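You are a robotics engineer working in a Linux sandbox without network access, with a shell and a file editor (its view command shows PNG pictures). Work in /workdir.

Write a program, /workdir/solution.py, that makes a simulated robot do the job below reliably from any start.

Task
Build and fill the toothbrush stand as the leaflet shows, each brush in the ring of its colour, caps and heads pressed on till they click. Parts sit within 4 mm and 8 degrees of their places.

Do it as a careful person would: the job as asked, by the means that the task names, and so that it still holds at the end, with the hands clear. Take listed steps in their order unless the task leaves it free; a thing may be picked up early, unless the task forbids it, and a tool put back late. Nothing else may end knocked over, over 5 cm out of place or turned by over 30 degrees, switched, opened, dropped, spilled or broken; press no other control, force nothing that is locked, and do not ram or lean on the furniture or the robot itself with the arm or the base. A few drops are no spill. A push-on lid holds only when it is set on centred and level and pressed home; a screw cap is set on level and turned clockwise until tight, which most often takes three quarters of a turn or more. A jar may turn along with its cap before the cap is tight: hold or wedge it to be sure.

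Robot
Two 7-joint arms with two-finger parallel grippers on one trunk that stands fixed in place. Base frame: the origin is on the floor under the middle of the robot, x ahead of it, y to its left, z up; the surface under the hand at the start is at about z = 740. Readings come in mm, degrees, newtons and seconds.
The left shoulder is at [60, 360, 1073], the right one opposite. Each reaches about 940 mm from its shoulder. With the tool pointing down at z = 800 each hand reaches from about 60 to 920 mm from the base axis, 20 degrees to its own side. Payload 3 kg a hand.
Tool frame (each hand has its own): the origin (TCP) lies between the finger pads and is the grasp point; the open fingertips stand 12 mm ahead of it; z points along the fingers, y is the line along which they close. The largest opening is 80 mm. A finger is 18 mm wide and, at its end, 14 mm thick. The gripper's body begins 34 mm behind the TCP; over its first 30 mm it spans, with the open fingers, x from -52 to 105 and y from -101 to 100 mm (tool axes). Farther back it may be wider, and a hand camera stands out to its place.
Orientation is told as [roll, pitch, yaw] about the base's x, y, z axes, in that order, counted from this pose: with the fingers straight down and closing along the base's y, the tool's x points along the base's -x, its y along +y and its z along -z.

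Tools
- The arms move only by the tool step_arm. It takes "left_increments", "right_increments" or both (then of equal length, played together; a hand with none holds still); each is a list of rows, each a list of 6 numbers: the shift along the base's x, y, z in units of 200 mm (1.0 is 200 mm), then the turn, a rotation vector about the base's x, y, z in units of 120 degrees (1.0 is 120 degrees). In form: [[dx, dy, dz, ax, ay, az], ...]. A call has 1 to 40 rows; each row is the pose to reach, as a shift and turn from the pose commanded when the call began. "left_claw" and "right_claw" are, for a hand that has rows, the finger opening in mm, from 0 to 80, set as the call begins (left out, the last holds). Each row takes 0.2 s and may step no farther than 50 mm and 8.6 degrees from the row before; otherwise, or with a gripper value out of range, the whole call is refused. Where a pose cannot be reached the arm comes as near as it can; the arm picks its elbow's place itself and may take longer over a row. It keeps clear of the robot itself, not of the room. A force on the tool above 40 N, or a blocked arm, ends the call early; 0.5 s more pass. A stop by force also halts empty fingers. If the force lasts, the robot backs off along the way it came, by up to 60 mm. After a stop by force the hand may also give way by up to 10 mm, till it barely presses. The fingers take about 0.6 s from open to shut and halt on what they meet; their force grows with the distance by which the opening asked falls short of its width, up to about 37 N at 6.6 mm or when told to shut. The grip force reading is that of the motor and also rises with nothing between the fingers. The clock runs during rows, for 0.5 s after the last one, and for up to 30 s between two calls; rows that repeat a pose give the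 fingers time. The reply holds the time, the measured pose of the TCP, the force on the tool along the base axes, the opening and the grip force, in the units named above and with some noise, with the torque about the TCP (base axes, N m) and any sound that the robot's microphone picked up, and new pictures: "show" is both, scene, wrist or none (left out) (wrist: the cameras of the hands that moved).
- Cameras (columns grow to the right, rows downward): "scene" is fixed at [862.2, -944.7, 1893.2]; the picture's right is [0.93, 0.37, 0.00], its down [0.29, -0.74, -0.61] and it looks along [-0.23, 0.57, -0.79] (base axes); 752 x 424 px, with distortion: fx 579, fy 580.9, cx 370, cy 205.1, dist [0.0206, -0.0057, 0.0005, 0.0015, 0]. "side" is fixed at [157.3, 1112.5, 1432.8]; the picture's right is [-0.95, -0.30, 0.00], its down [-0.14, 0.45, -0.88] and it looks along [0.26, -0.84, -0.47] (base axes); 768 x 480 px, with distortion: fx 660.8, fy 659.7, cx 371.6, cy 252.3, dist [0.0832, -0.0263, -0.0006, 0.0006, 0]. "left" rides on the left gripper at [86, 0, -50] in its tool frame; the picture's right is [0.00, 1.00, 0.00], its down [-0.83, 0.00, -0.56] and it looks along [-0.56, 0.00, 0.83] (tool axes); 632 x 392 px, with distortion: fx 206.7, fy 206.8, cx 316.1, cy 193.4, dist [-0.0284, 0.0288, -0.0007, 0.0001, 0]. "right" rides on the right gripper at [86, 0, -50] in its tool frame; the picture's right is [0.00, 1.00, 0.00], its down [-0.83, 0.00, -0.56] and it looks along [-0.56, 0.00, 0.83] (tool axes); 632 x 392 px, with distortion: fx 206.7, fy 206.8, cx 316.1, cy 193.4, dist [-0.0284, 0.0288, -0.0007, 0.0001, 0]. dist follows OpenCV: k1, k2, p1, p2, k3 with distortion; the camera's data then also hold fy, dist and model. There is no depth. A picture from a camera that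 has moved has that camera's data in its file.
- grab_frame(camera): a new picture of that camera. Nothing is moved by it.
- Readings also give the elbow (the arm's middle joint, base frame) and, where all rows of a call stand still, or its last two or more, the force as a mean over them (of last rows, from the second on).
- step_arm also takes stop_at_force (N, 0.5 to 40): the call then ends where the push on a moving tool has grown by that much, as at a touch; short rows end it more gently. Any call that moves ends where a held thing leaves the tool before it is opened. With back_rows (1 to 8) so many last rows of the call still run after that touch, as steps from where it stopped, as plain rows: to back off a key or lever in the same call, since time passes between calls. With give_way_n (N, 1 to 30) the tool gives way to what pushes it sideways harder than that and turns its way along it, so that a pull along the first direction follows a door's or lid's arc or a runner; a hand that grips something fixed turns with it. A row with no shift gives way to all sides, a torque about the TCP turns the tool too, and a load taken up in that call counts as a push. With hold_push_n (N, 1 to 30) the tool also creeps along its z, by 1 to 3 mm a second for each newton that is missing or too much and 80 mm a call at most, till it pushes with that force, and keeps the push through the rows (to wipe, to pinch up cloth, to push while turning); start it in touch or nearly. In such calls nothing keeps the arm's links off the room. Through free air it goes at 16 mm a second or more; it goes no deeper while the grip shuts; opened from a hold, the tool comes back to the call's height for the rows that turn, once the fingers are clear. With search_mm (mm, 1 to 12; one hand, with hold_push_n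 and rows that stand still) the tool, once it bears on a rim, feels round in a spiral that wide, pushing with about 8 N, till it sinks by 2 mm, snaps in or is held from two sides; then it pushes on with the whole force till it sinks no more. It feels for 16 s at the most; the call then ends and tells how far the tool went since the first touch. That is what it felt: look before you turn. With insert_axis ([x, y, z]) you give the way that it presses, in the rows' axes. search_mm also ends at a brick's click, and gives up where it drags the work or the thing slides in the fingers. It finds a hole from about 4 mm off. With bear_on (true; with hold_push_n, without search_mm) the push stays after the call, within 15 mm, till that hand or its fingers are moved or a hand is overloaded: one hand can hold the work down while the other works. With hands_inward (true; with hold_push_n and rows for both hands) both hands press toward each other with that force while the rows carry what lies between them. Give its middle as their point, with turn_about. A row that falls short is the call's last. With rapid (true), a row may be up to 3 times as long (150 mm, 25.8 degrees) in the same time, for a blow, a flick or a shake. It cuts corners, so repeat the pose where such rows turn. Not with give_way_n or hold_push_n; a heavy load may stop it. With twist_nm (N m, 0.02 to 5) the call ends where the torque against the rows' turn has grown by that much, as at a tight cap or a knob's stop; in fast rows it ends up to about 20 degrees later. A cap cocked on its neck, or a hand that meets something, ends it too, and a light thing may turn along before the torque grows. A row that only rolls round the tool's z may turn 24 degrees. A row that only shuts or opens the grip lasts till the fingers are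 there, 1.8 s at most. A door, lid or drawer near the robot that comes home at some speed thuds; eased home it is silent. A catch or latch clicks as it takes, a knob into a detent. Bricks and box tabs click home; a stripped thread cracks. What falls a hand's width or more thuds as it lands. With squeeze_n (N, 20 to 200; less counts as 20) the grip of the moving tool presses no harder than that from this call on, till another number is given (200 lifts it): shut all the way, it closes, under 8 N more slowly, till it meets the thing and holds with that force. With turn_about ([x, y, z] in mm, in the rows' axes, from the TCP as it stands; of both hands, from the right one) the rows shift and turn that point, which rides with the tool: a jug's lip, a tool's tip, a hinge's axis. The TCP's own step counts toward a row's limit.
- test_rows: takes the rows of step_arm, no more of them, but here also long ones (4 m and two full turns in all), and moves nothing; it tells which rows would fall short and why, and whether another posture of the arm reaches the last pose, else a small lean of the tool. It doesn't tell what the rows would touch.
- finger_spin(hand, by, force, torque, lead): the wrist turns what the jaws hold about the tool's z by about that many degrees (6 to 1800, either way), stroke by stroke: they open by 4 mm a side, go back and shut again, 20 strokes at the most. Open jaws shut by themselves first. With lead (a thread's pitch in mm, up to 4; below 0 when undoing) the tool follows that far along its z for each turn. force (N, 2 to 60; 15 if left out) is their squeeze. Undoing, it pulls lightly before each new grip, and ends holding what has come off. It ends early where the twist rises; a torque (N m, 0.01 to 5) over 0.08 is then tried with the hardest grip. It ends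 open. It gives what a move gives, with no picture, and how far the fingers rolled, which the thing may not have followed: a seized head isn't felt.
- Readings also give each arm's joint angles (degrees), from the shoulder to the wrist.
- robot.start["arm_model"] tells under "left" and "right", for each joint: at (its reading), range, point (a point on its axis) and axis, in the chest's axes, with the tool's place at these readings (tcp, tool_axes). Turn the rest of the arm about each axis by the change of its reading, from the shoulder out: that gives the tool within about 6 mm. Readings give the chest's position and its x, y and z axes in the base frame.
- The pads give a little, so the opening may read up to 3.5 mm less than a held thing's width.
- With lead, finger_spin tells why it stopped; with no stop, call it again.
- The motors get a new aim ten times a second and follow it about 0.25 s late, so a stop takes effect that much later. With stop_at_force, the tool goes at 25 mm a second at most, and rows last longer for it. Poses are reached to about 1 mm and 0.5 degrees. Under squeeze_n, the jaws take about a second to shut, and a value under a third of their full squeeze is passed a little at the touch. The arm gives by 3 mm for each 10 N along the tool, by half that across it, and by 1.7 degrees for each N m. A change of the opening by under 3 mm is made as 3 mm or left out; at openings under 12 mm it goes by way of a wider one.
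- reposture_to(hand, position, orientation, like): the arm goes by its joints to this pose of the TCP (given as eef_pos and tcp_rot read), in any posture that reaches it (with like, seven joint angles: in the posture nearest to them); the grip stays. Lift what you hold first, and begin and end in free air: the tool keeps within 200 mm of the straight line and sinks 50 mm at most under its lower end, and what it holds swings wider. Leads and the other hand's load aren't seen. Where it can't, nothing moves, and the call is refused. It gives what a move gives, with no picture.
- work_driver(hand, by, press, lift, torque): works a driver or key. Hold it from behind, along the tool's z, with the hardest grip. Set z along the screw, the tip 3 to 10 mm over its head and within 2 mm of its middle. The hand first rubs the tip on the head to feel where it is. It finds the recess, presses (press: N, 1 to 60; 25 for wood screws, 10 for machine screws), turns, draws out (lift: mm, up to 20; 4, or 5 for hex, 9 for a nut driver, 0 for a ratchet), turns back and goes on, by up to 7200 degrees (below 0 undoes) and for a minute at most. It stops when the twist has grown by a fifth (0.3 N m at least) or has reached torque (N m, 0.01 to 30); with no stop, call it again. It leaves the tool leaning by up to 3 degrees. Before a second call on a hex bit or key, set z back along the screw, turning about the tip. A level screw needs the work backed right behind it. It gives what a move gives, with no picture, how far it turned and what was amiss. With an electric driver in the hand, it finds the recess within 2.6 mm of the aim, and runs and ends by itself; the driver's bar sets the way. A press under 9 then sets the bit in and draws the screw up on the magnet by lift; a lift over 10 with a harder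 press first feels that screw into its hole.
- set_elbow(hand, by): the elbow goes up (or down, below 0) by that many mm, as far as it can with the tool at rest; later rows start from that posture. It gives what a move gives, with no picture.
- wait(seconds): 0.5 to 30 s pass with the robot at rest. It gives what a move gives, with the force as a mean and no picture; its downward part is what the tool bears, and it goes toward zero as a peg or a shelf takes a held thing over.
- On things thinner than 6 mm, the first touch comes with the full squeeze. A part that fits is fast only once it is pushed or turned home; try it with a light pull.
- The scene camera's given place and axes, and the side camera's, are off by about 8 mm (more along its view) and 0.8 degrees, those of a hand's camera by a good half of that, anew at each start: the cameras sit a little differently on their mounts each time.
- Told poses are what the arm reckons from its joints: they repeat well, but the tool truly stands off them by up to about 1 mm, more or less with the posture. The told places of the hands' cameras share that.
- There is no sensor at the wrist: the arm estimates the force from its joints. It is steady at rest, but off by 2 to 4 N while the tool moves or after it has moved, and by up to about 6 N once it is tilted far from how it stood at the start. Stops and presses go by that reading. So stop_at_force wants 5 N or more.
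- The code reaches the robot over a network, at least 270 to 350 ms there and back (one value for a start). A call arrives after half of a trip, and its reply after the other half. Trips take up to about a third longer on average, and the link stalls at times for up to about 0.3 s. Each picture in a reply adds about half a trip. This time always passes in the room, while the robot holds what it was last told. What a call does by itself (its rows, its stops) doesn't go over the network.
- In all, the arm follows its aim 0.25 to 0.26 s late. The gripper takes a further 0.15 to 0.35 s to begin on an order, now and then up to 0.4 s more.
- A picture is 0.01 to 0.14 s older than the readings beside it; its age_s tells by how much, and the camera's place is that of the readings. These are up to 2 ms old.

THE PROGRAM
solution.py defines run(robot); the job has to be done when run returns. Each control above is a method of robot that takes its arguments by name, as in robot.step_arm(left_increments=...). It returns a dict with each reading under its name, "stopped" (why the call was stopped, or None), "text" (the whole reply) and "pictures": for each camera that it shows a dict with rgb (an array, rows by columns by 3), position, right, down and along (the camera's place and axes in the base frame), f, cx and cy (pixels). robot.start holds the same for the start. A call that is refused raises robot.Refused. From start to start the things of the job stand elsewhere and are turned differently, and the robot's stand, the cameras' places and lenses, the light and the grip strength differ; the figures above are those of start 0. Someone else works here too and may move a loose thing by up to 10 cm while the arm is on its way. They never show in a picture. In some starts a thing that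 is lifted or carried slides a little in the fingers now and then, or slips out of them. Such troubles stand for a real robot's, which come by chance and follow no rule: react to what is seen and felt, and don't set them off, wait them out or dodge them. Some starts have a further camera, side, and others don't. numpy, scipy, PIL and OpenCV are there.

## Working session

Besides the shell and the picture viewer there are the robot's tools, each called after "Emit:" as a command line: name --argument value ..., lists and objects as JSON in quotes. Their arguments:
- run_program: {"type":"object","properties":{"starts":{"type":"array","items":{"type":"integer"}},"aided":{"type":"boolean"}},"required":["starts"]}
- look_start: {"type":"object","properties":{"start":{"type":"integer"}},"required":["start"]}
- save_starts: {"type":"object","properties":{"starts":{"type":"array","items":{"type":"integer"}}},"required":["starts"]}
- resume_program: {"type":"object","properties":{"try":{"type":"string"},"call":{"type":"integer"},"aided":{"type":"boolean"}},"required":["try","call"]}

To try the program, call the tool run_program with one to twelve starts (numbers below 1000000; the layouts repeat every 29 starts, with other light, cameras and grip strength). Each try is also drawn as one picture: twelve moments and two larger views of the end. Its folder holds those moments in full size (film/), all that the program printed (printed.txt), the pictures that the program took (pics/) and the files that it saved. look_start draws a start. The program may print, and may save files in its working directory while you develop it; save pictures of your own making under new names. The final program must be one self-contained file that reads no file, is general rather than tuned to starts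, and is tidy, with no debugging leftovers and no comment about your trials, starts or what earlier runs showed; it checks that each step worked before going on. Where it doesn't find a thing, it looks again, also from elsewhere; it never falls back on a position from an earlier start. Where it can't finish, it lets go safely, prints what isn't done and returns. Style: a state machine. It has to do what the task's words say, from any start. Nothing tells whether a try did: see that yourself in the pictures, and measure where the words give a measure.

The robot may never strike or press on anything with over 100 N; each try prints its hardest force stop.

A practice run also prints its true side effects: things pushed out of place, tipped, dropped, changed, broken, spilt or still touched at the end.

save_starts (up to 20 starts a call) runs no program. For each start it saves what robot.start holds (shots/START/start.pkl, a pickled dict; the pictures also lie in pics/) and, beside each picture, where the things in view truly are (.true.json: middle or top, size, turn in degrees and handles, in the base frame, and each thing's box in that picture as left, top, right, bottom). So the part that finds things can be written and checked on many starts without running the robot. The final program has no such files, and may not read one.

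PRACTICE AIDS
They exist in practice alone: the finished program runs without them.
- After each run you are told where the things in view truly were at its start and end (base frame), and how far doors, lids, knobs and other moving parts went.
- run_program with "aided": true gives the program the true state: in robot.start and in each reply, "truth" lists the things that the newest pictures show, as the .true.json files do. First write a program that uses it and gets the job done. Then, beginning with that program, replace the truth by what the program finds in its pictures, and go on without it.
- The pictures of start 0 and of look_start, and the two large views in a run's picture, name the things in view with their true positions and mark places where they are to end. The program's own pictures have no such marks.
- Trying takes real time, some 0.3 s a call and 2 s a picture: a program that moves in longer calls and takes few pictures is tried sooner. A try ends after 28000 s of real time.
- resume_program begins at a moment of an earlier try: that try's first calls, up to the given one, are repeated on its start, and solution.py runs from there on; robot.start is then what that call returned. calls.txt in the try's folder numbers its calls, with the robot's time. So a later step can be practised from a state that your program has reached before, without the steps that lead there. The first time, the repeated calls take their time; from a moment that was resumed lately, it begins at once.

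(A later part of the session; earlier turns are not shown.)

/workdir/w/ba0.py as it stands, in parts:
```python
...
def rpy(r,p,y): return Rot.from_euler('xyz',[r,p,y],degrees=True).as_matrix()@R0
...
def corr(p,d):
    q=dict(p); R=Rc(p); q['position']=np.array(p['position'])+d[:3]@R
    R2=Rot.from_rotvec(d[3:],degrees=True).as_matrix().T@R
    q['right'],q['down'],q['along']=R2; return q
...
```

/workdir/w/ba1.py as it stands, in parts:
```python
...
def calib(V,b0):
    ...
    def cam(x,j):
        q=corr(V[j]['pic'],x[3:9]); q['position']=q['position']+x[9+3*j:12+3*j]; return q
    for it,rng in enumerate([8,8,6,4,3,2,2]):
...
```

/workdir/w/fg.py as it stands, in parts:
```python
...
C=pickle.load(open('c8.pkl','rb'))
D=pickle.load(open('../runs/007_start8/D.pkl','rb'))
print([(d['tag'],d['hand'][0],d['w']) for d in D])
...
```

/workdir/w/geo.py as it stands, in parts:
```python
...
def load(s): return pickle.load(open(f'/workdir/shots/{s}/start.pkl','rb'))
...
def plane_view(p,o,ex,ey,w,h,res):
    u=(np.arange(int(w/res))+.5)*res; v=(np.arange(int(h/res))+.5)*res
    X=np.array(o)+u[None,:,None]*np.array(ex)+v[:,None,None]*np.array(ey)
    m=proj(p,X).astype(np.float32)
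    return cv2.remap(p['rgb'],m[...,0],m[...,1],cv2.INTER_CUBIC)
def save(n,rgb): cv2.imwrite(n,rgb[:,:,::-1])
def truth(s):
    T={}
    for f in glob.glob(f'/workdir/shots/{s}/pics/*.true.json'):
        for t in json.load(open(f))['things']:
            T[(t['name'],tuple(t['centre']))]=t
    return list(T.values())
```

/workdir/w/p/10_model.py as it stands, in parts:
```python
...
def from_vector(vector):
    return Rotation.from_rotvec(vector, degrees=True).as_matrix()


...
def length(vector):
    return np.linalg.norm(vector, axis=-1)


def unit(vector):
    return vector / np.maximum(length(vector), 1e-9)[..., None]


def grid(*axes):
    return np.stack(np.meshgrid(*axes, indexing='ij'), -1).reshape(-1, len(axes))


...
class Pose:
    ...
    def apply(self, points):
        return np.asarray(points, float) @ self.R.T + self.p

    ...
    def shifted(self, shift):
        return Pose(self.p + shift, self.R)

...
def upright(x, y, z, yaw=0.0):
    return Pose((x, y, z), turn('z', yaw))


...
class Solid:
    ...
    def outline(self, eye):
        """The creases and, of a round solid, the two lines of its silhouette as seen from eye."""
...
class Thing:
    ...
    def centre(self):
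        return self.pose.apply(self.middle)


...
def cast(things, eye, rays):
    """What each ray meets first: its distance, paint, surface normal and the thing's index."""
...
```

View /workdir/w/a.png

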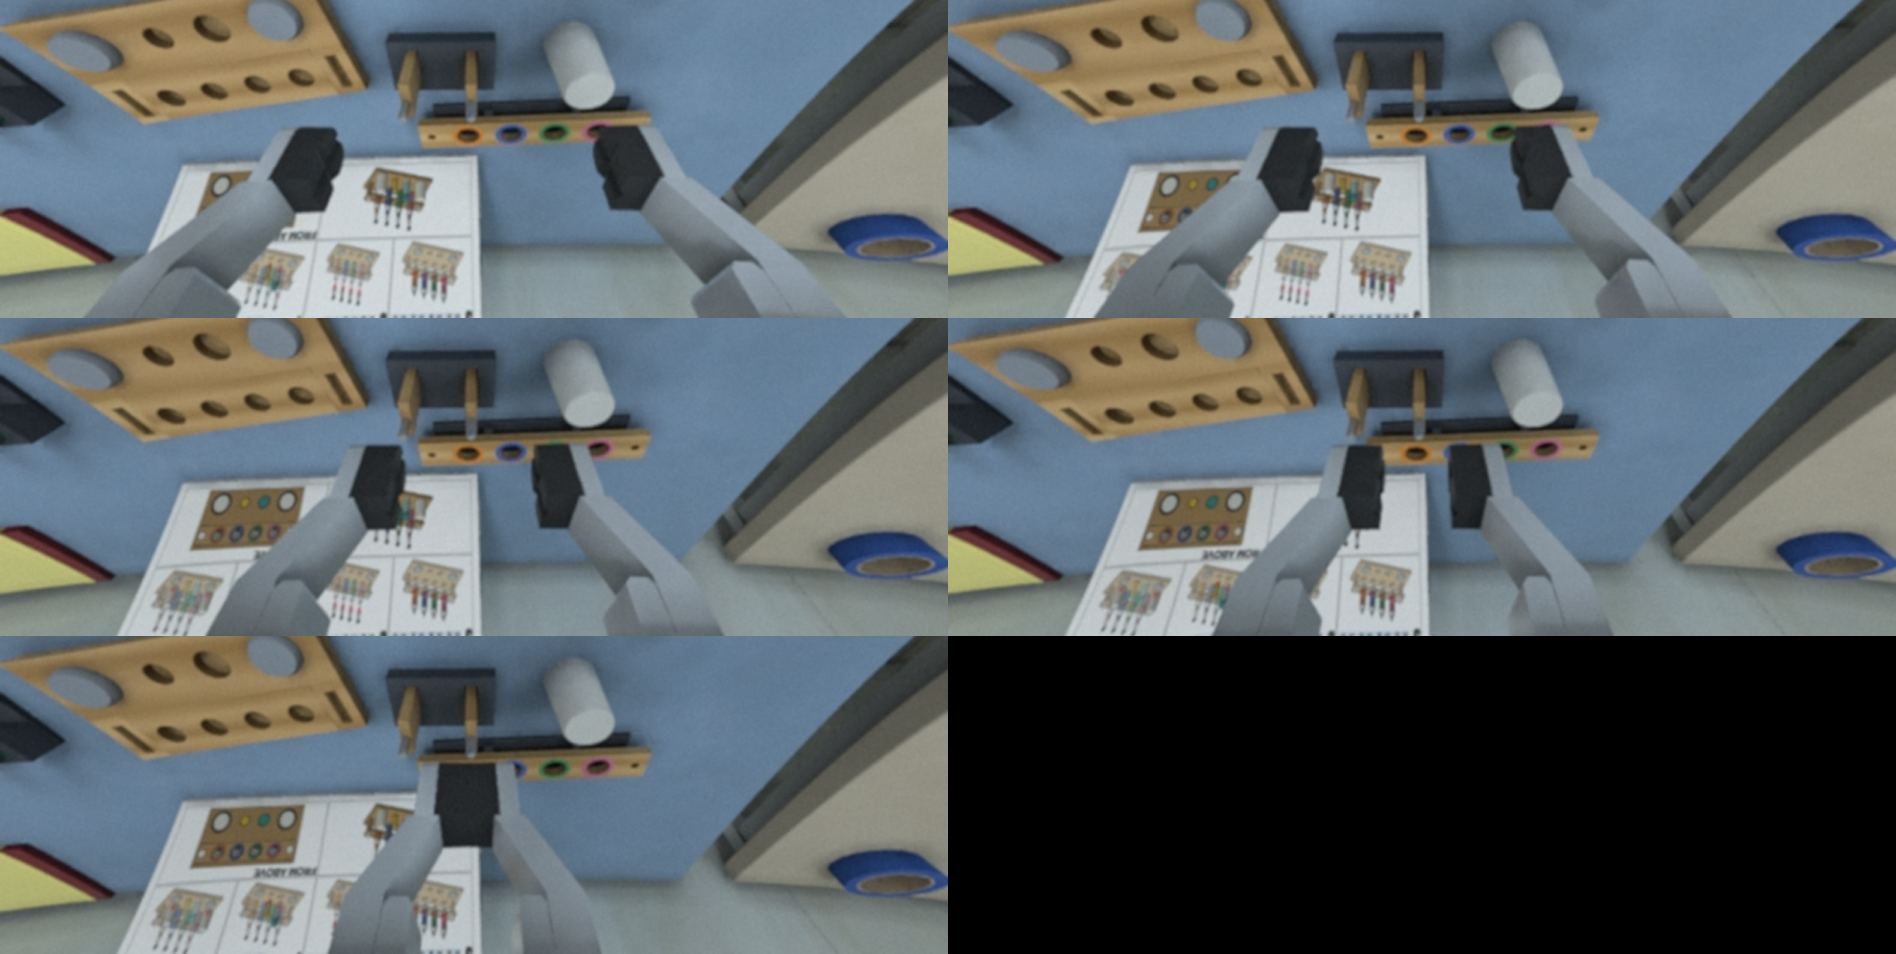

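```bash
cd /workdir/w; ls p; cat > fg2.py <<'E'
from ba0 import *
C=pickle.load(open('c8.pkl','rb'))
D=pickle.load(open('../runs/007_start8/D.pkl','rb'))
ims=[]
for d in [d for d in D if d['tag']=='fing' and d['hand']=='left' and d['w'] in (80,20,0)]:
    p=corr(d['pic'],C['left']); R=rpy(*d['rot']); o=np.array(d['pos'])
    w=d['w']/2
    im=plane_view(p,o+R@[9,w-15,20],R[:,1],-R[:,2],55,60,0.1).copy()
    for y in range(-10,40,10): cv2.line(im,((y+15)*10,0),((y+15)*10,600),(255,255,0),1); cv2.putText(im,str(y),((y+15)*10,14),0,.5,(255,0,0),1)
    for z in range(-30,20,10): cv2.line(im,(0,(20-z)*10),(550,(20-z)*10),(255,255,0),1); cv2.putText(im,str(z),(0,(20-z)*10),0,.5,(255,0,0),1)
    ims.append(im)
save('a.png',np.hstack(ims))
E
python3 fg2.py
```

```text
10_model.py
```

View /workdir/w/a.png

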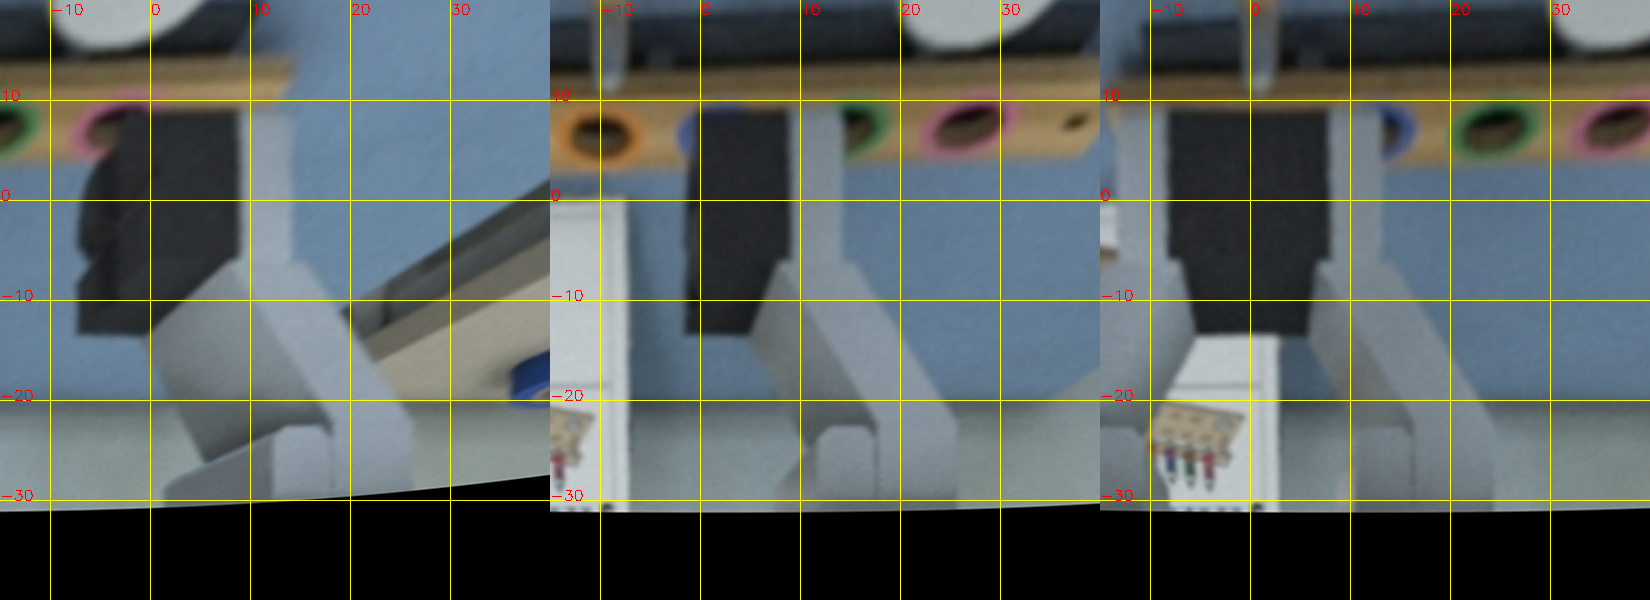

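```bash
cd /workdir/w/p && cat > 20_vision.py <<'E'


# ------------------------------------------------------------------------------- vision

FINGER_OUTLINE = (((0, 14.5), 9.5, (0, 14.5), -7), ((7, 16), -6, (11, 26.5), -22), ((11, 26.5), -22, (11, 26.5), -36))


def sample(image, pixels):
    """The image's values at pixels of any shape (..., 2)."""
    flat = pixels.reshape(-1, 2).astype(np.float32)
    rows = np.resize(flat, (len(flat) // 4096 + 1, 4096, 2)) if len(flat) > 4096 else flat[None]
    values = cv2.remap(image, rows, None, cv2.INTER_LINEAR)
    return values.reshape(-1, *image.shape[2:])[:len(flat)].reshape(*pixels.shape[:-1], *image.shape[2:])


def chroma(rgb):
    log = np.log(np.maximum(rgb, 0) + 12.0)
    return log[..., 0] - log[..., 1], log[..., 2] - log[..., 1], log.mean(-1)


def likeness(rgb):
    """For colours (..., 3), how likely each of the paints is, allowing for shade."""
    red, blue, light = (part[..., None] for part in chroma(rgb))
    paint_red, paint_blue, paint_light = (part.astype(np.float32) for part in chroma(RGB))
    spread = 0.06 + 0.13 * np.hypot(paint_red, paint_blue)
    shade = light - paint_light
    misfit = ((red - paint_red) ** 2 + (blue - paint_blue) ** 2) / spread ** 2 \
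        + (shade / np.where(shade < 0, np.float32(0.33), np.float32(0.22))) ** 2
    return (1 + misfit / 8) ** -4


class View:
    """A picture of a hand camera, free of distortion and balanced on the table's colour."""

    def __init__(self, picture, tool, opening, mount):
        self.tool, self.opening, self.mount, self.offset = tool, opening, mount, np.zeros(3)
        self.told = Pose(picture['position'], np.array([picture[k] for k in ('right', 'down', 'along')]).T)
        self.focal = np.array([picture['f'], picture.get('fy', picture['f'])])
        self.centre = np.array([picture['cx'], picture['cy']])
        self.size = np.array(picture['rgb'].shape[1::-1])
        lens = np.array([[self.focal[0], 0, self.centre[0]], [0, self.focal[1], self.centre[1]], [0, 0, 1]])
        source, _ = cv2.initUndistortRectifyMap(lens, np.array(picture.get('dist', [0] * 5), float), None, lens,
                                                tuple(self.size), cv2.CV_32FC2)
        self.inside = ((source > 2) & (source < self.size - 3)).all(-1)
        self.image = cv2.remap(picture['rgb'].astype(np.float32), source, None, cv2.INTER_CUBIC)
        self.update()
        self.image = cv2.GaussianBlur(self.image * self.balance(), (0, 0), 0.6)

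    def update(self):
        """Takes over the latest corrections of the camera's place."""
        self.camera = (self.told * Pose(self.mount[:3], from_vector(self.mount[3:]))).shifted(self.offset)
        self.eye = self.camera.p
        hidden = (~self.inside).astype(np.uint8)
        for side, (near, z0, far, z1) in itertools.product((-1, 1), FINGER_OUTLINE):
            corners = [(x, side * (self.opening / 2 + y), z) for x in (-9.5, 9.5)
                       for span, z in ((near, z0), (far, z1)) for y in span]
            pixels = np.round(self.project(self.tool.apply(corners))).astype(np.int32)
            cv2.fillConvexPoly(hidden, cv2.convexHull(pixels), 1)
        hidden[-24:] = 1
        margin = 5 if self.mount.any() else 21
        self.usable = 1.0 - cv2.dilate(hidden, np.ones((margin, margin), np.uint8)).astype(np.float32)

    def balance(self):
        """The gains that give the table, the bluest large surface in view, its usual colour."""
        pixels = grid(*(np.arange(4, size, 6) for size in self.size))
        colours = sample(self.image, pixels)[(sample(self.usable, pixels) > 0.5) & (self.rays(pixels)[:, 2] < -0.3)]
        red, blue, light = chroma(colours)
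        tint = blue - red
        hue = np.percentile(tint, 88)
        for _ in range(4):
            table = (np.abs(tint - hue) < 0.07) & (blue > 0.05)
            hue = np.median(tint[table]) if table.any() else hue
        if table.sum() < 30:
            return np.ones(3, np.float32)
        lit = table & (light >= np.median(light[table]))
        return (RGB[PAINT['table']] / np.median(colours[lit], 0)).astype(np.float32)

    def project(self, points):
        local = self.camera.local(points)
        return local[..., :2] / np.maximum(local[..., 2:], 1e-3) * self.focal + self.centre

    def rays(self, pixels):
        return unit(np.c_[(pixels - self.centre) / self.focal, np.ones(len(pixels))] @ self.camera.R.T)

    def shows(self, points):
        return sample(self.usable, np.clip(self.project(points), -9, 9999)) > 0.99

    @functools.cached_property
    def paints(self):
        """For each paint a picture of how surely a pixel shows it."""
        like = likeness(self.image)
        return np.moveaxis(like / (like.max(-1, keepdims=True) + 0.01), -1, 0).astype(np.float32).copy()


class Edges:
    """The edges of a thing that a view should show, and the colour step across each."""

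    def __init__(self, view, thing, scene):
        self.view, self.thing = view, thing
        origin = thing.pose.local(view.eye)
        points, ways = (np.vstack(part) for part in zip(*(solid.outline(origin) for solid in thing.solids)))
        seen = view.shows(thing.pose.apply(points))
        self.points, self.ways = points[seen], ways[seen]
        self.step, self.sides = np.zeros((0, 3)), np.zeros((2, 0), int)
        if not seen.any():
            return
        world, pixels, across = self.placed()
        scene = [thing] + [other for other in scene if other is not thing]
        probes = np.vstack([pixels, pixels - 1.3 * across, pixels + 1.3 * across])
        depth, paint, normal, owner = (part.reshape(3, len(pixels), *part.shape[1:])
                                       for part in cast(scene, view.eye, view.rays(probes)))
        distance = length(world - view.eye)
        colour = RGB[paint] * (0.68 + 0.32 * np.maximum(normal[..., 2:], 0))
        step, mean = colour[2] - colour[1], unit(colour[2] + colour[1])
        step -= 0.6 * mean * (step * mean).sum(1, keepdims=True)
        covered = ((owner[1:] != 0) & (depth[1:] < distance - 12)).any(0)
        keep = (depth[0] > distance - 1.5) & (owner[1:] == 0).any(0) & ~covered & (length(step) > 14)
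        self.points, self.ways, self.step, self.sides = self.points[keep], self.ways[keep], step[keep], paint[1:, keep]

    def placed(self):
        world = self.thing.pose.apply(self.points)
        pixels = self.view.project(world)
        along = unit(self.view.project(world + 0.1 * self.ways @ self.thing.pose.R.T) - pixels)
        return world, pixels, along[:, ::-1] * (1, -1)

    def measure(self, reach):
        """For each edge point: whether the picture has that edge within reach pixels, how far
        off it lies, the point, and the pixels by which it moves per mm."""
        world, pixels, across = self.placed()
        offsets = np.arange(-np.ceil(reach) - 1, np.ceil(reach) + 1.1, 0.5)
        line = pixels[:, None] + offsets[:, None] * across[:, None]
        profile = (sample(self.view.image, line) * unit(self.step)[:, None]).sum(2)
        slope, offsets = profile[:, 2:] - profile[:, :-2], offsets[1:-1]
        before, at, after = slope[:, :-2], slope[:, 1:-1], slope[:, 2:]
        peaks = (at >= before) & (at > after) & (sample(self.view.usable, line[:, 2:-2]) > 0.99)
        merit = np.minimum(at, 0.35 * length(self.step)[:, None]) / (1 + (offsets[1:-1] / reach) ** 2 * 1.5)
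        rows, best = np.arange(len(at)), np.where(peaks, merit, 0).argmax(1)
        before, at, after = before[rows, best], at[rows, best], after[rows, best]
        found = peaks[rows, best] & (at > np.maximum(2.5, 0.07 * length(self.step)))
        gap = offsets[best + 1] + 0.25 * (before - after) / np.minimum(before - 2 * at + after, -1e-6)
        local = self.view.camera.local(world)
        scaled = across * self.view.focal
        rate = np.c_[scaled, -(scaled * local[:, :2]).sum(1) / local[:, 2]] / local[:, 2:]
        return found, gap, world, rate @ self.view.camera.R.T

    def matched(self):
        """Which edge points the picture bears out, in place and in colour."""
        if not len(self.points):
            return np.zeros(0, bool)
        found, gap, _, _ = self.measure(2)
        _, pixels, across = self.placed()
        like = likeness(sample(self.view.image, pixels + np.array([-2.0, 2.0])[:, None, None] * across))
        fitting = np.take_along_axis(like, self.sides[..., None], 2)[..., 0] > 0.1 * like.max(2)
        return found & (np.abs(gap) < 1.3) & fitting.any(0)


def quality(views, thing, scene):
    """The share of a thing's edge points that the views bear out, and their number."""
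    matched = np.concatenate([Edges(view, thing, scene).matched() for view in views])
    return matched.sum() / (len(matched) + 4), len(matched)


STANDING = (30, 30, 0.01, 0.01, 0.01, 10)


def adjust(views, freedoms, scene, reaches=(5, 3, 2, 1.5), calibrate=False):
    """Fits the poses of things to the views' edges, and the cameras' mounts too if asked.

    freedoms gives for each thing how far it may be off: along x, y, z and round them.
    """
    things = list(freedoms)
    mounts = list({id(view.mount): view.mount for view in views}.values()) if calibrate else []
    spreads = np.concatenate([freedoms[thing] for thing in things] + [(6, 6, 6, 1, 1, 1)] * len(mounts)
                             + [(0.3, 0.3, 0.3)] * (len(views) * calibrate))
    total = np.zeros(len(spreads))
    for stage, reach in enumerate(reaches):
        if stage % 2 == 0:
            sets = [Edges(view, thing, scene) for view in views for thing in things]
        blocks = []
        for edges in (edges for edges in sets if len(edges.points)):
            view, first = edges.view, 6 * things.index(edges.thing)
            found, gap, world, rate = edges.measure(reach)
            columns = [np.arange(first, first + 6)]
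            slopes = [rate, np.radians(np.cross(world - edges.thing.pose.p, rate))]
            if calibrate:
                first = 6 * (len(things) + [mount is view.mount for mount in mounts].index(True))
                last = 6 * (len(things) + len(mounts)) + 3 * views.index(view)
                columns += [np.arange(first, first + 6), np.arange(last, last + 3)]
                slopes += [-rate @ view.camera.R, -np.radians(np.cross(world - view.eye, rate)) @ view.camera.R, -rate]
            blocks.append((np.concatenate(columns), np.hstack(slopes)[found], gap[found]))
        change = np.zeros(len(spreads))
        for scale in reach * np.array([0.5, 0.35, 0.25, 0.2, 0.2]):
            system, right = np.diag(spreads ** -2.0), -total * spreads ** -2.0
            for columns, slopes, gap in blocks:
                weight = 1 / (1 + ((gap - slopes @ change[columns]) / scale) ** 2) / (0.5 + scale) ** 2
                system[np.ix_(columns, columns)] += slopes.T @ (slopes * weight[:, None])
                right[columns] += slopes.T @ (gap * weight)
            change = np.linalg.solve(system, right)
        total += change
        for thing, twist in zip(things, change[:6 * len(things)].reshape(-1, 6)):
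            thing.pose = Pose(thing.pose.p + twist[:3], from_vector(twist[3:]) @ thing.pose.R)
        if calibrate:
            rest = change[6 * len(things):]
            for mount, twist in zip(mounts, rest[:6 * len(mounts)].reshape(-1, 6)):
                mount += twist
            for view, shift in zip(views, rest[6 * len(mounts):].reshape(-1, 3)):
                view.offset = view.offset + shift
                view.update()
E
cd /workdir/w; cat > dev.py <<'E'
import glob, pickle, sys, time
for _f in sorted(glob.glob('/workdir/w/p/*.py')): exec(compile(open(_f).read(),_f,'exec'))
np.set_printoptions(suppress=True,linewidth=200,precision=2)
def rpy(r): return Rotation.from_euler('xyz',r,degrees=True).as_matrix()@np.diag([-1.,1,-1])
def mkview(d,mounts): return View(d['pic'],Pose(d['pos'],rpy(d['rot'])),d['w'],mounts[d['hand']])
KN={'bamboo base':'base','brush shelf':'shelf','pin cap':'cap','rinsing cup':'cup','sand timer':'timer','side board':'board','toothpaste dispenser':'dispenser'}
def from_truth(T,fixtures=True):
    S=[]
    for t in T:
        n=t['name']; col='white'
        if n in KN: k=KN[n]
        else: col,_,k=n.split()
        S.append(Thing(k,upright(t['centre'][0],t['centre'][1],t['foot_top_z'][0],t['yaw']),col))
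    if fixtures:
        B=[t for t in S if t.kind=='board']
        if len(B)==2: S.append(Thing('holder',upright(*(B[0].pose.p+B[1].pose.p)[:2]/2,740,B[0].pose.yaw)))
        for t in [t for t in S if t.kind=='shelf']: S.append(Thing('rest',upright(*t.pose.p[:2],740,t.pose.yaw)))
        H={t.colour:t for t in S if t.kind=='handle'}
        if len(H)==4:
            d=H['blue'].pose.p-H['green'].pose.p; yaw=np.degrees(np.arctan2(d[1],d[0])); c=np.mean([t.pose.p for t in H.values()],0)
            P=upright(c[0],c[1],740,yaw)*Pose((0,-25.5,0)); S=[t for t in S if t.kind!='head']; S.append(Thing('rack',P))
            for x,col in zip((-75,-25,25,75),('blue','pink','orange','green')): S.append(Thing('head',P*Pose((x,-25.5,6)),col))
    return S
def overlay(view,things,scene,f=3,crop=None,gain=1.25):
    im=np.clip(view.image*gain*(0.6+0.4*view.usable[...,None]),0,255).astype(np.uint8)
    im=cv2.resize(im,None,fx=f,fy=f,interpolation=cv2.INTER_CUBIC)
    for t in things:
        e=Edges(view,t,scene)
        if not len(e.points): continue
        for u,ok in zip(e.placed()[1],e.matched()):
            c=tuple(int(v) for v in np.round((u+.5)*f-.5)); cv2.circle(im,c,1,(0,255,0) if ok else (255,0,0),-1)
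    if crop is not None: im=im[max(0,int(crop[1]*f)):int(crop[3]*f),max(0,int(crop[0]*f)):int(crop[2]*f)]
    return im
def save(n,rgb): cv2.imwrite(n,rgb[:,:,::-1])
def tile(ims,cols):
    h=max(i.shape[0] for i in ims); w=max(i.shape[1] for i in ims)
    ims=[np.pad(i,((0,h-i.shape[0]),(0,w-i.shape[1]),(0,0))) for i in ims]
    while len(ims)%cols: ims.append(ims[0]*0)
    return np.vstack([np.hstack(ims[i:i+cols]) for i in range(0,len(ims),cols)])
def run_data(s):
    D=pickle.load(open(f'/workdir/runs/008_start{s}/D.pkl','rb')); T={}
    for d in D:
        if d['tag']=='survey':
            for t in d['truth']: T[(t['name'],tuple(t['centre']))]=t
    return D,list(T.values())
E
cat > t1.py <<'E'
from dev import *
D,T=run_data(100); M={'left':np.zeros(6),'right':np.zeros(6)}
t0=time.time(); V=[mkview(d,M) for d in D if d['tag']=='survey']; print(time.time()-t0)
S=from_truth(T); P0=[t.pose for t in S]
adjust(V,{t:(1,1,.01,.01,.01,1) for t in S},S,(6,4,3,2,1.5,1.5),True); print(time.time()-t0,M,[v.offset for v in V])
for t,p in zip(S,P0): print(t,t.pose.p-p.p,round(t.pose.yaw-p.yaw,1),np.round(quality(V,t,S),2))
save('a.png',tile([overlay(V[2],S,S,3,(0,0,600,300)),overlay(V[5],S,S,3,(100,0,632,300))],1))
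E
python3 t1.py
```

```text
0.11576390266418457
0.9615848064422607 {'left': array([-0.05,  5.22, -0.72,  0.48,  0.35,  0.66]), 'right': array([ 3.27, -1.35, -5.64, -0.17, -0.22, -0.21])} [array([-0.08, -0.37, -0.04]), array([-0.09,  0.62,  0.31]), array([ 0.2 , -0.26, -0.26]), array([0.48, 0.77, 0.28]), array([-0.73, -0.41, -0.4 ]), array([ 0.23, -0.35,  0.15])]
base [-0.46 -0.42 -0.  ] 0.1 [   0.95 3966.  ]
board [ 0.16  0.04 -0.  ] -0.4 [  0.92 311.  ]
cup [0.98 1.44 0.  ] -0.0 [  0.94 456.  ]
board [0.38 0.38 0.  ] -0.3 [  0.9 309. ]
cup [0.51 0.58 0.  ] -0.0 [  0.95 593.  ]
shelf [ 0.92 -0.46  0.  ] 0.1 [   0.76 2133.  ]
pink handle [-1.45 -0.34 -0.  ] 0.1 [  0.8 871. ]
green handle [-0.68 -0.51  0.  ] -0.0 [  0.74 960.  ]
blue handle [-0.22 -0.3  -0.  ] 0.1 [  0.84 781.  ]
orange handle [-0.96 -0.44  0.  ] -0.0 [  0.76 821.  ]
dispenser [0.03 0.83 0.  ] -0.0 [   0.45 1357.  ]
timer [-1.23  0.34  0.  ] 0.0 [  0.81 682.  ]
cap [-0.71  0.17 -0.  ] 0.0 [  0.94 246.  ]
cap [-0.71  0.4  -0.  ] 0.0 [  0.88 366.  ]
holder [-0.38 -2.15  0.  ] -0.1 [  0.8 270. ]
rest [-7.84  0.99 -0.  ] -0.2 [  0.82 174.  ]
rack [8.   1.03 0.  ] -0.0 [  0.66 417.  ]
blue head [ 0.7  -0.32  0.  ] -0.2 [  0.89 658.  ]
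pink head [ 0.87 -0.24  0.  ] -0.0 [  0.92 541.  ]
orange head [ 1.05 -0.53  0.  ] -0.0 [  0.92 518.  ]
green head [ 0.88 -0.59  0.  ] 0.1 [  0.84 374.  ]
```

View /workdir/w/a.png

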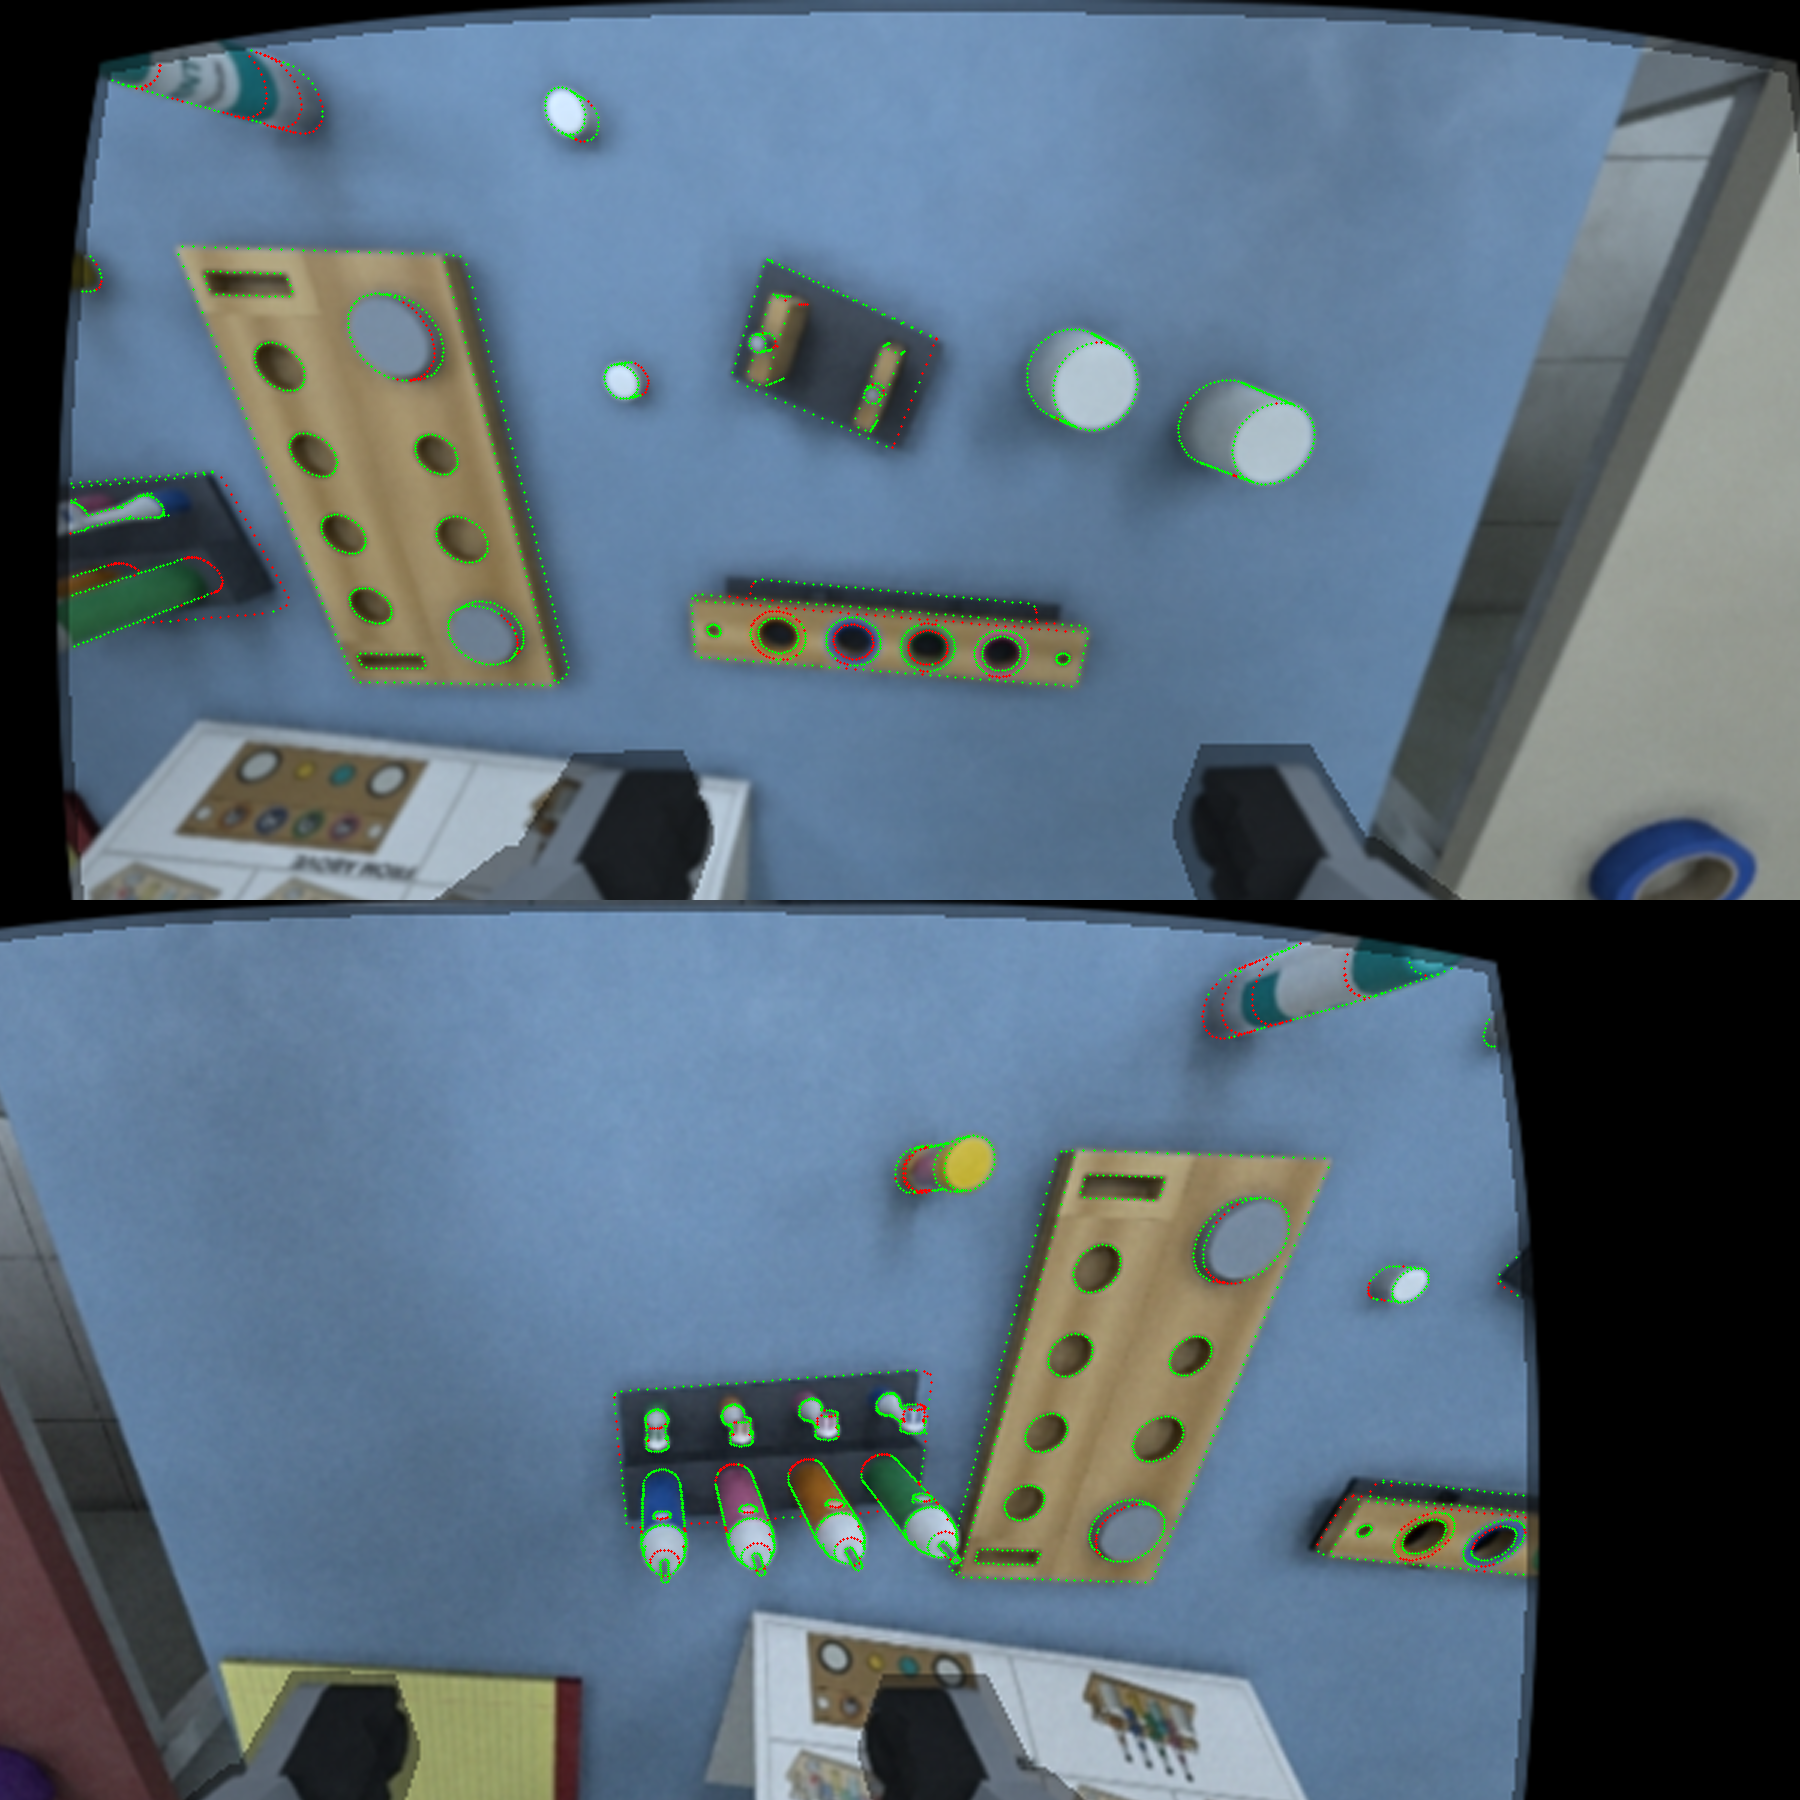

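```bash
cd /workdir/w; cat > t2.py <<'E'
from dev import *
D=pickle.load(open('../runs/005_start8/D.pkl','rb')); print([(d['tag'],d['hand'][0]) for d in D])
C=pickle.load(open('c8.pkl','rb')); print(C)
import geo
T=geo.truth(8); S=from_truth(T)
V=[mkview(d,C) for d in D]
adjust(V,{t:STANDING for t in S},S,(6,4,3,2,1.5,1.5),True); print(C)
ims=[]
for k in ('rack','holder','rest'):
    t=[t for t in S if t.kind==k][0]
    vs=sorted([v for v in V if v.shows(t.centre[None])[0]],key=lambda v:length(v.eye-t.centre))[:3]
    for v in vs:
        u=v.project(t.centre); ims.append(overlay(v,[t],S,2.4,(u[0]-130,u[1]-80,u[0]+130,u[1]+80),1.7))
save('a.png',tile(ims,3))
E
python3 t2.py
```

```text
[('base', 'r'), ('base', 'r'), ('base', 'r'), ('base', 'r'), ('base', 'r'), ('base', 'r'), ('base', 'r'), ('base', 'r'), ('base', 'r'), ('base', 'r'), ('base', 'r'), ('rack', 'r'), ('rack', 'r'), ('rack', 'r'), ('rack', 'r'), ('rack', 'r'), ('timer', 'r'), ('timer', 'r'), ('disp', 'r'), ('disp', 'r'), ('base', 'l'), ('base', 'l'), ('base', 'l'), ('base', 'l'), ('base', 'l'), ('base', 'l'), ('base', 'l'), ('base', 'l'), ('base', 'l'), ('base', 'l'), ('boards', 'l'), ('boards', 'l'), ('boards', 'l'), ('shelf', 'l'), ('shelf', 'l'), ('caps', 'l'), ('caps', 'l'), ('cup', 'l'), ('cup', 'l')]
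{'left': array([ 1.41,  0.27,  4.8 , -0.09,  0.16,  0.37]), 'right': array([ 0.8 ,  1.59, -2.37, -0.1 ,  0.55, -0.03])}Traceback (most recent call last):
  File "/workdir/w/t2.py", line 6, in <module>
    V=[mkview(d,C) for d in D]
       ~~~~~~^^^^^
  File "/workdir/w/dev.py", line 5, in mkview
    def mkview(d,mounts): return View(d['pic'],Pose(d['pos'],rpy(d['rot'])),d['w'],mounts[d['hand']])
                                                                            ~^^^^^
KeyError: 'w'
```

View /workdir/w/a.png

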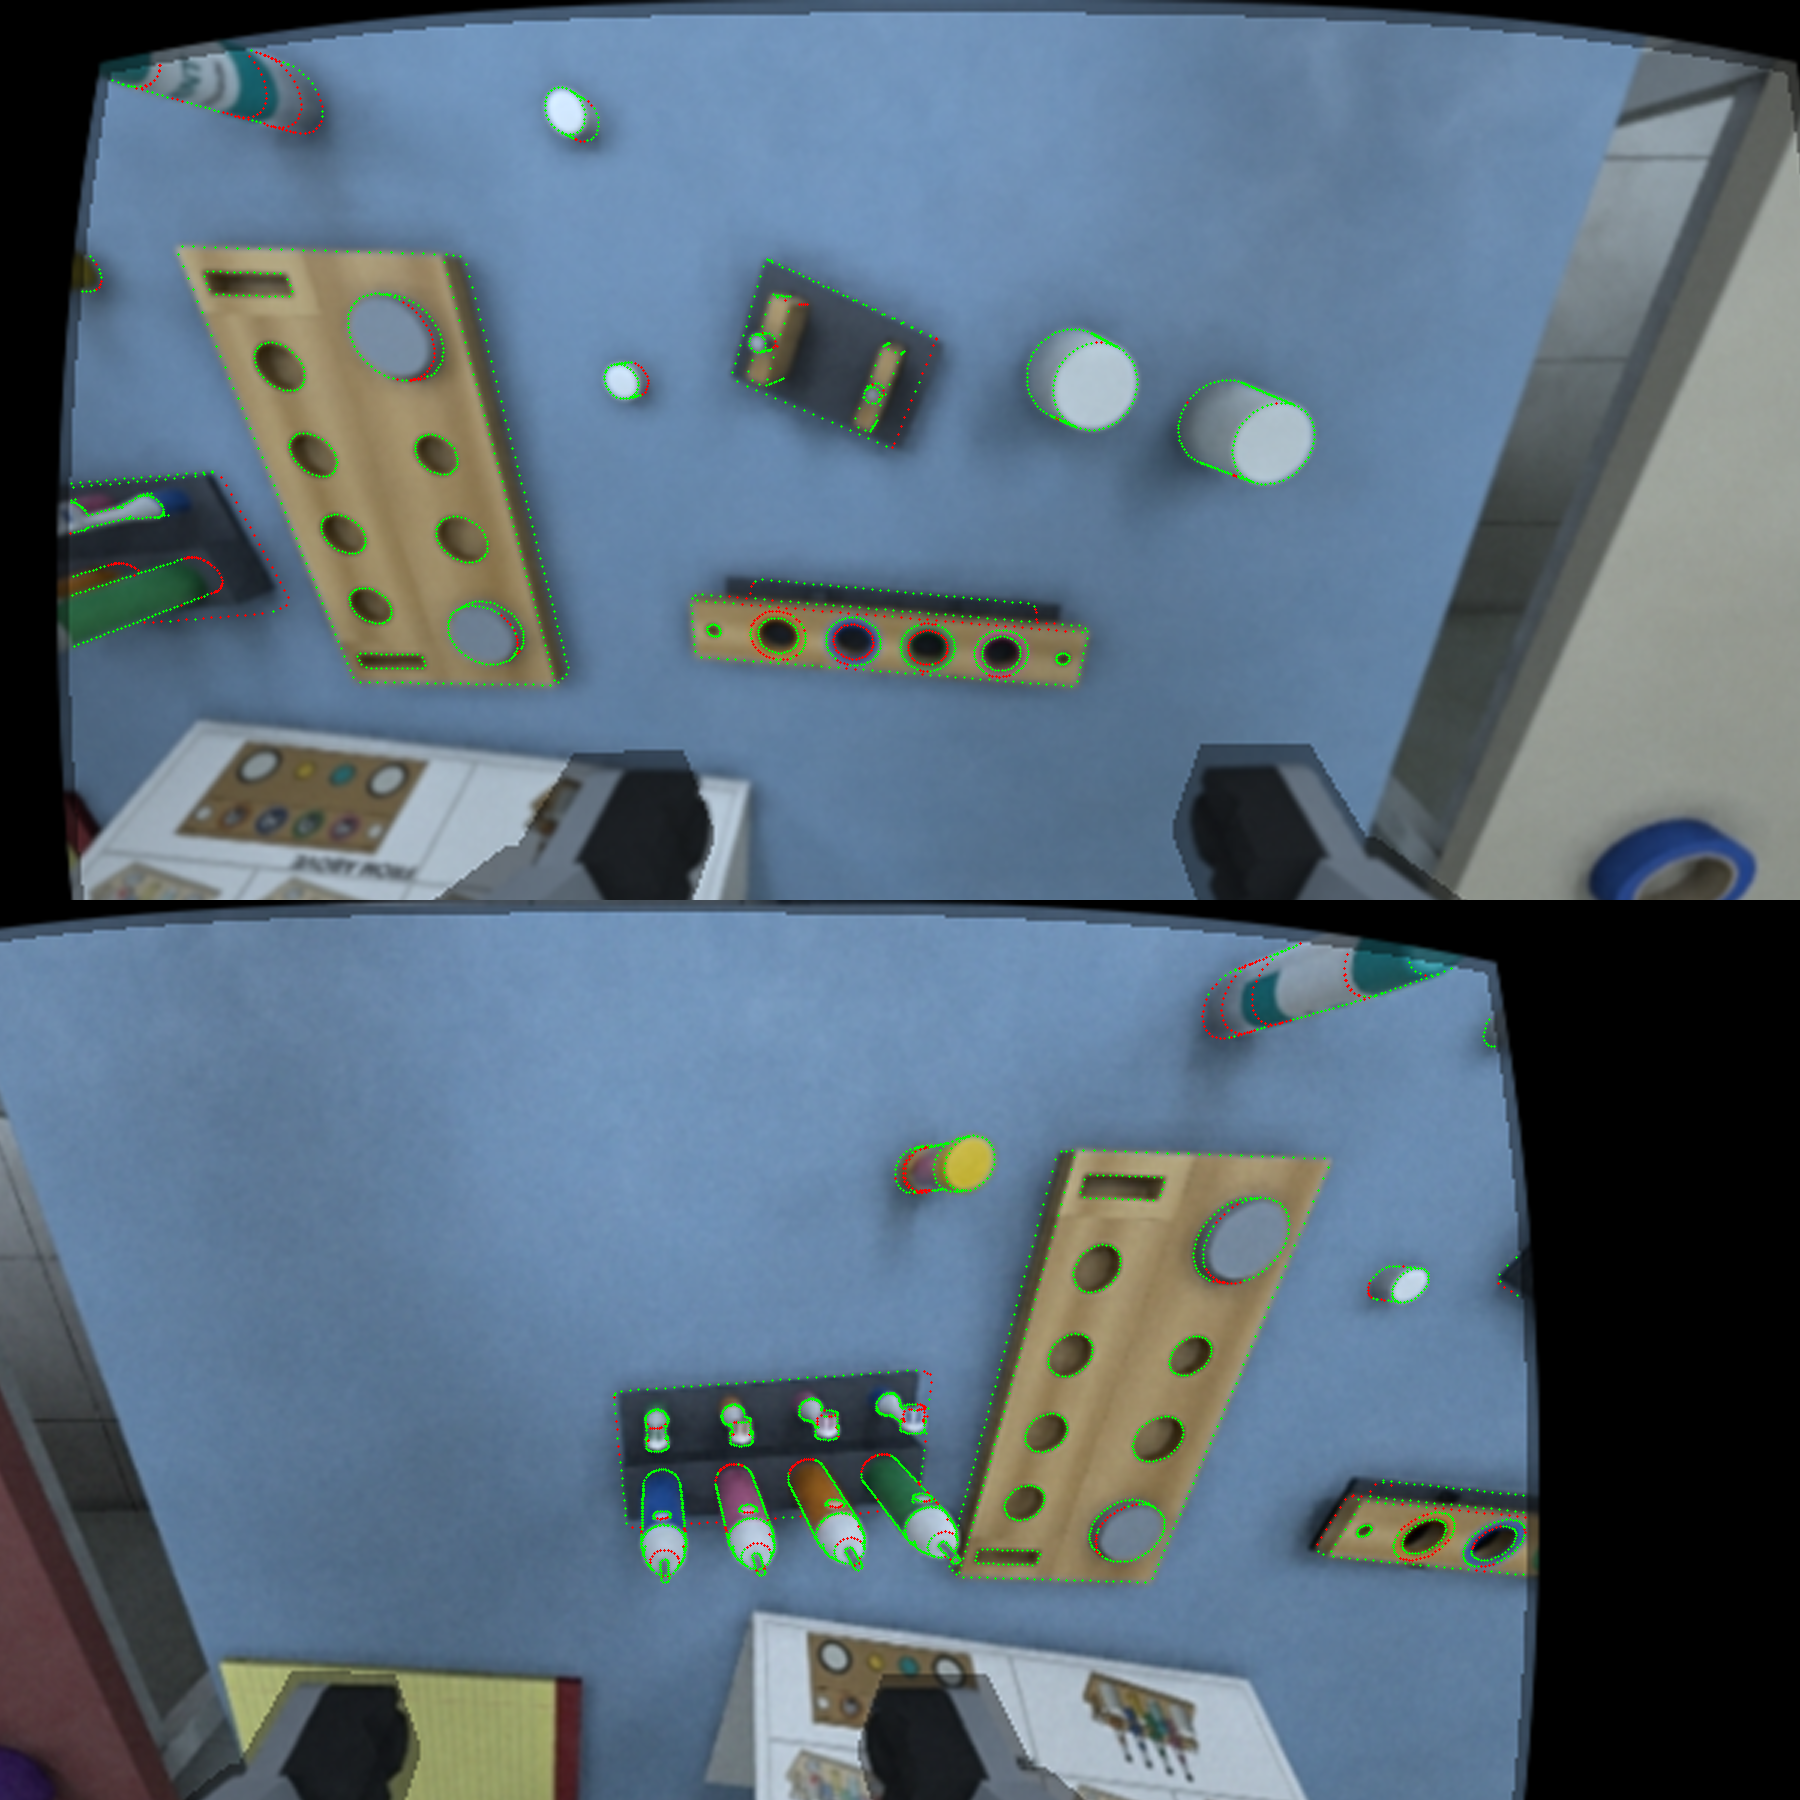

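```bash
cd /workdir/w; sed -i "s/d\['w'\],mounts/d.get('w',80),mounts/" dev.py; sed -i 's/; print(\[(d.*$//' t2.py; python3 t2.py
```

```text
{'left': array([ 1.41,  0.27,  4.8 , -0.09,  0.16,  0.37]), 'right': array([ 0.8 ,  1.59, -2.37, -0.1 ,  0.55, -0.03])}
{'left': array([ 1.53,  0.24,  4.96, -0.05,  0.11,  0.5 ]), 'right': array([ 1.2 ,  1.43, -2.18, -0.13,  0.41,  0.24])}
```

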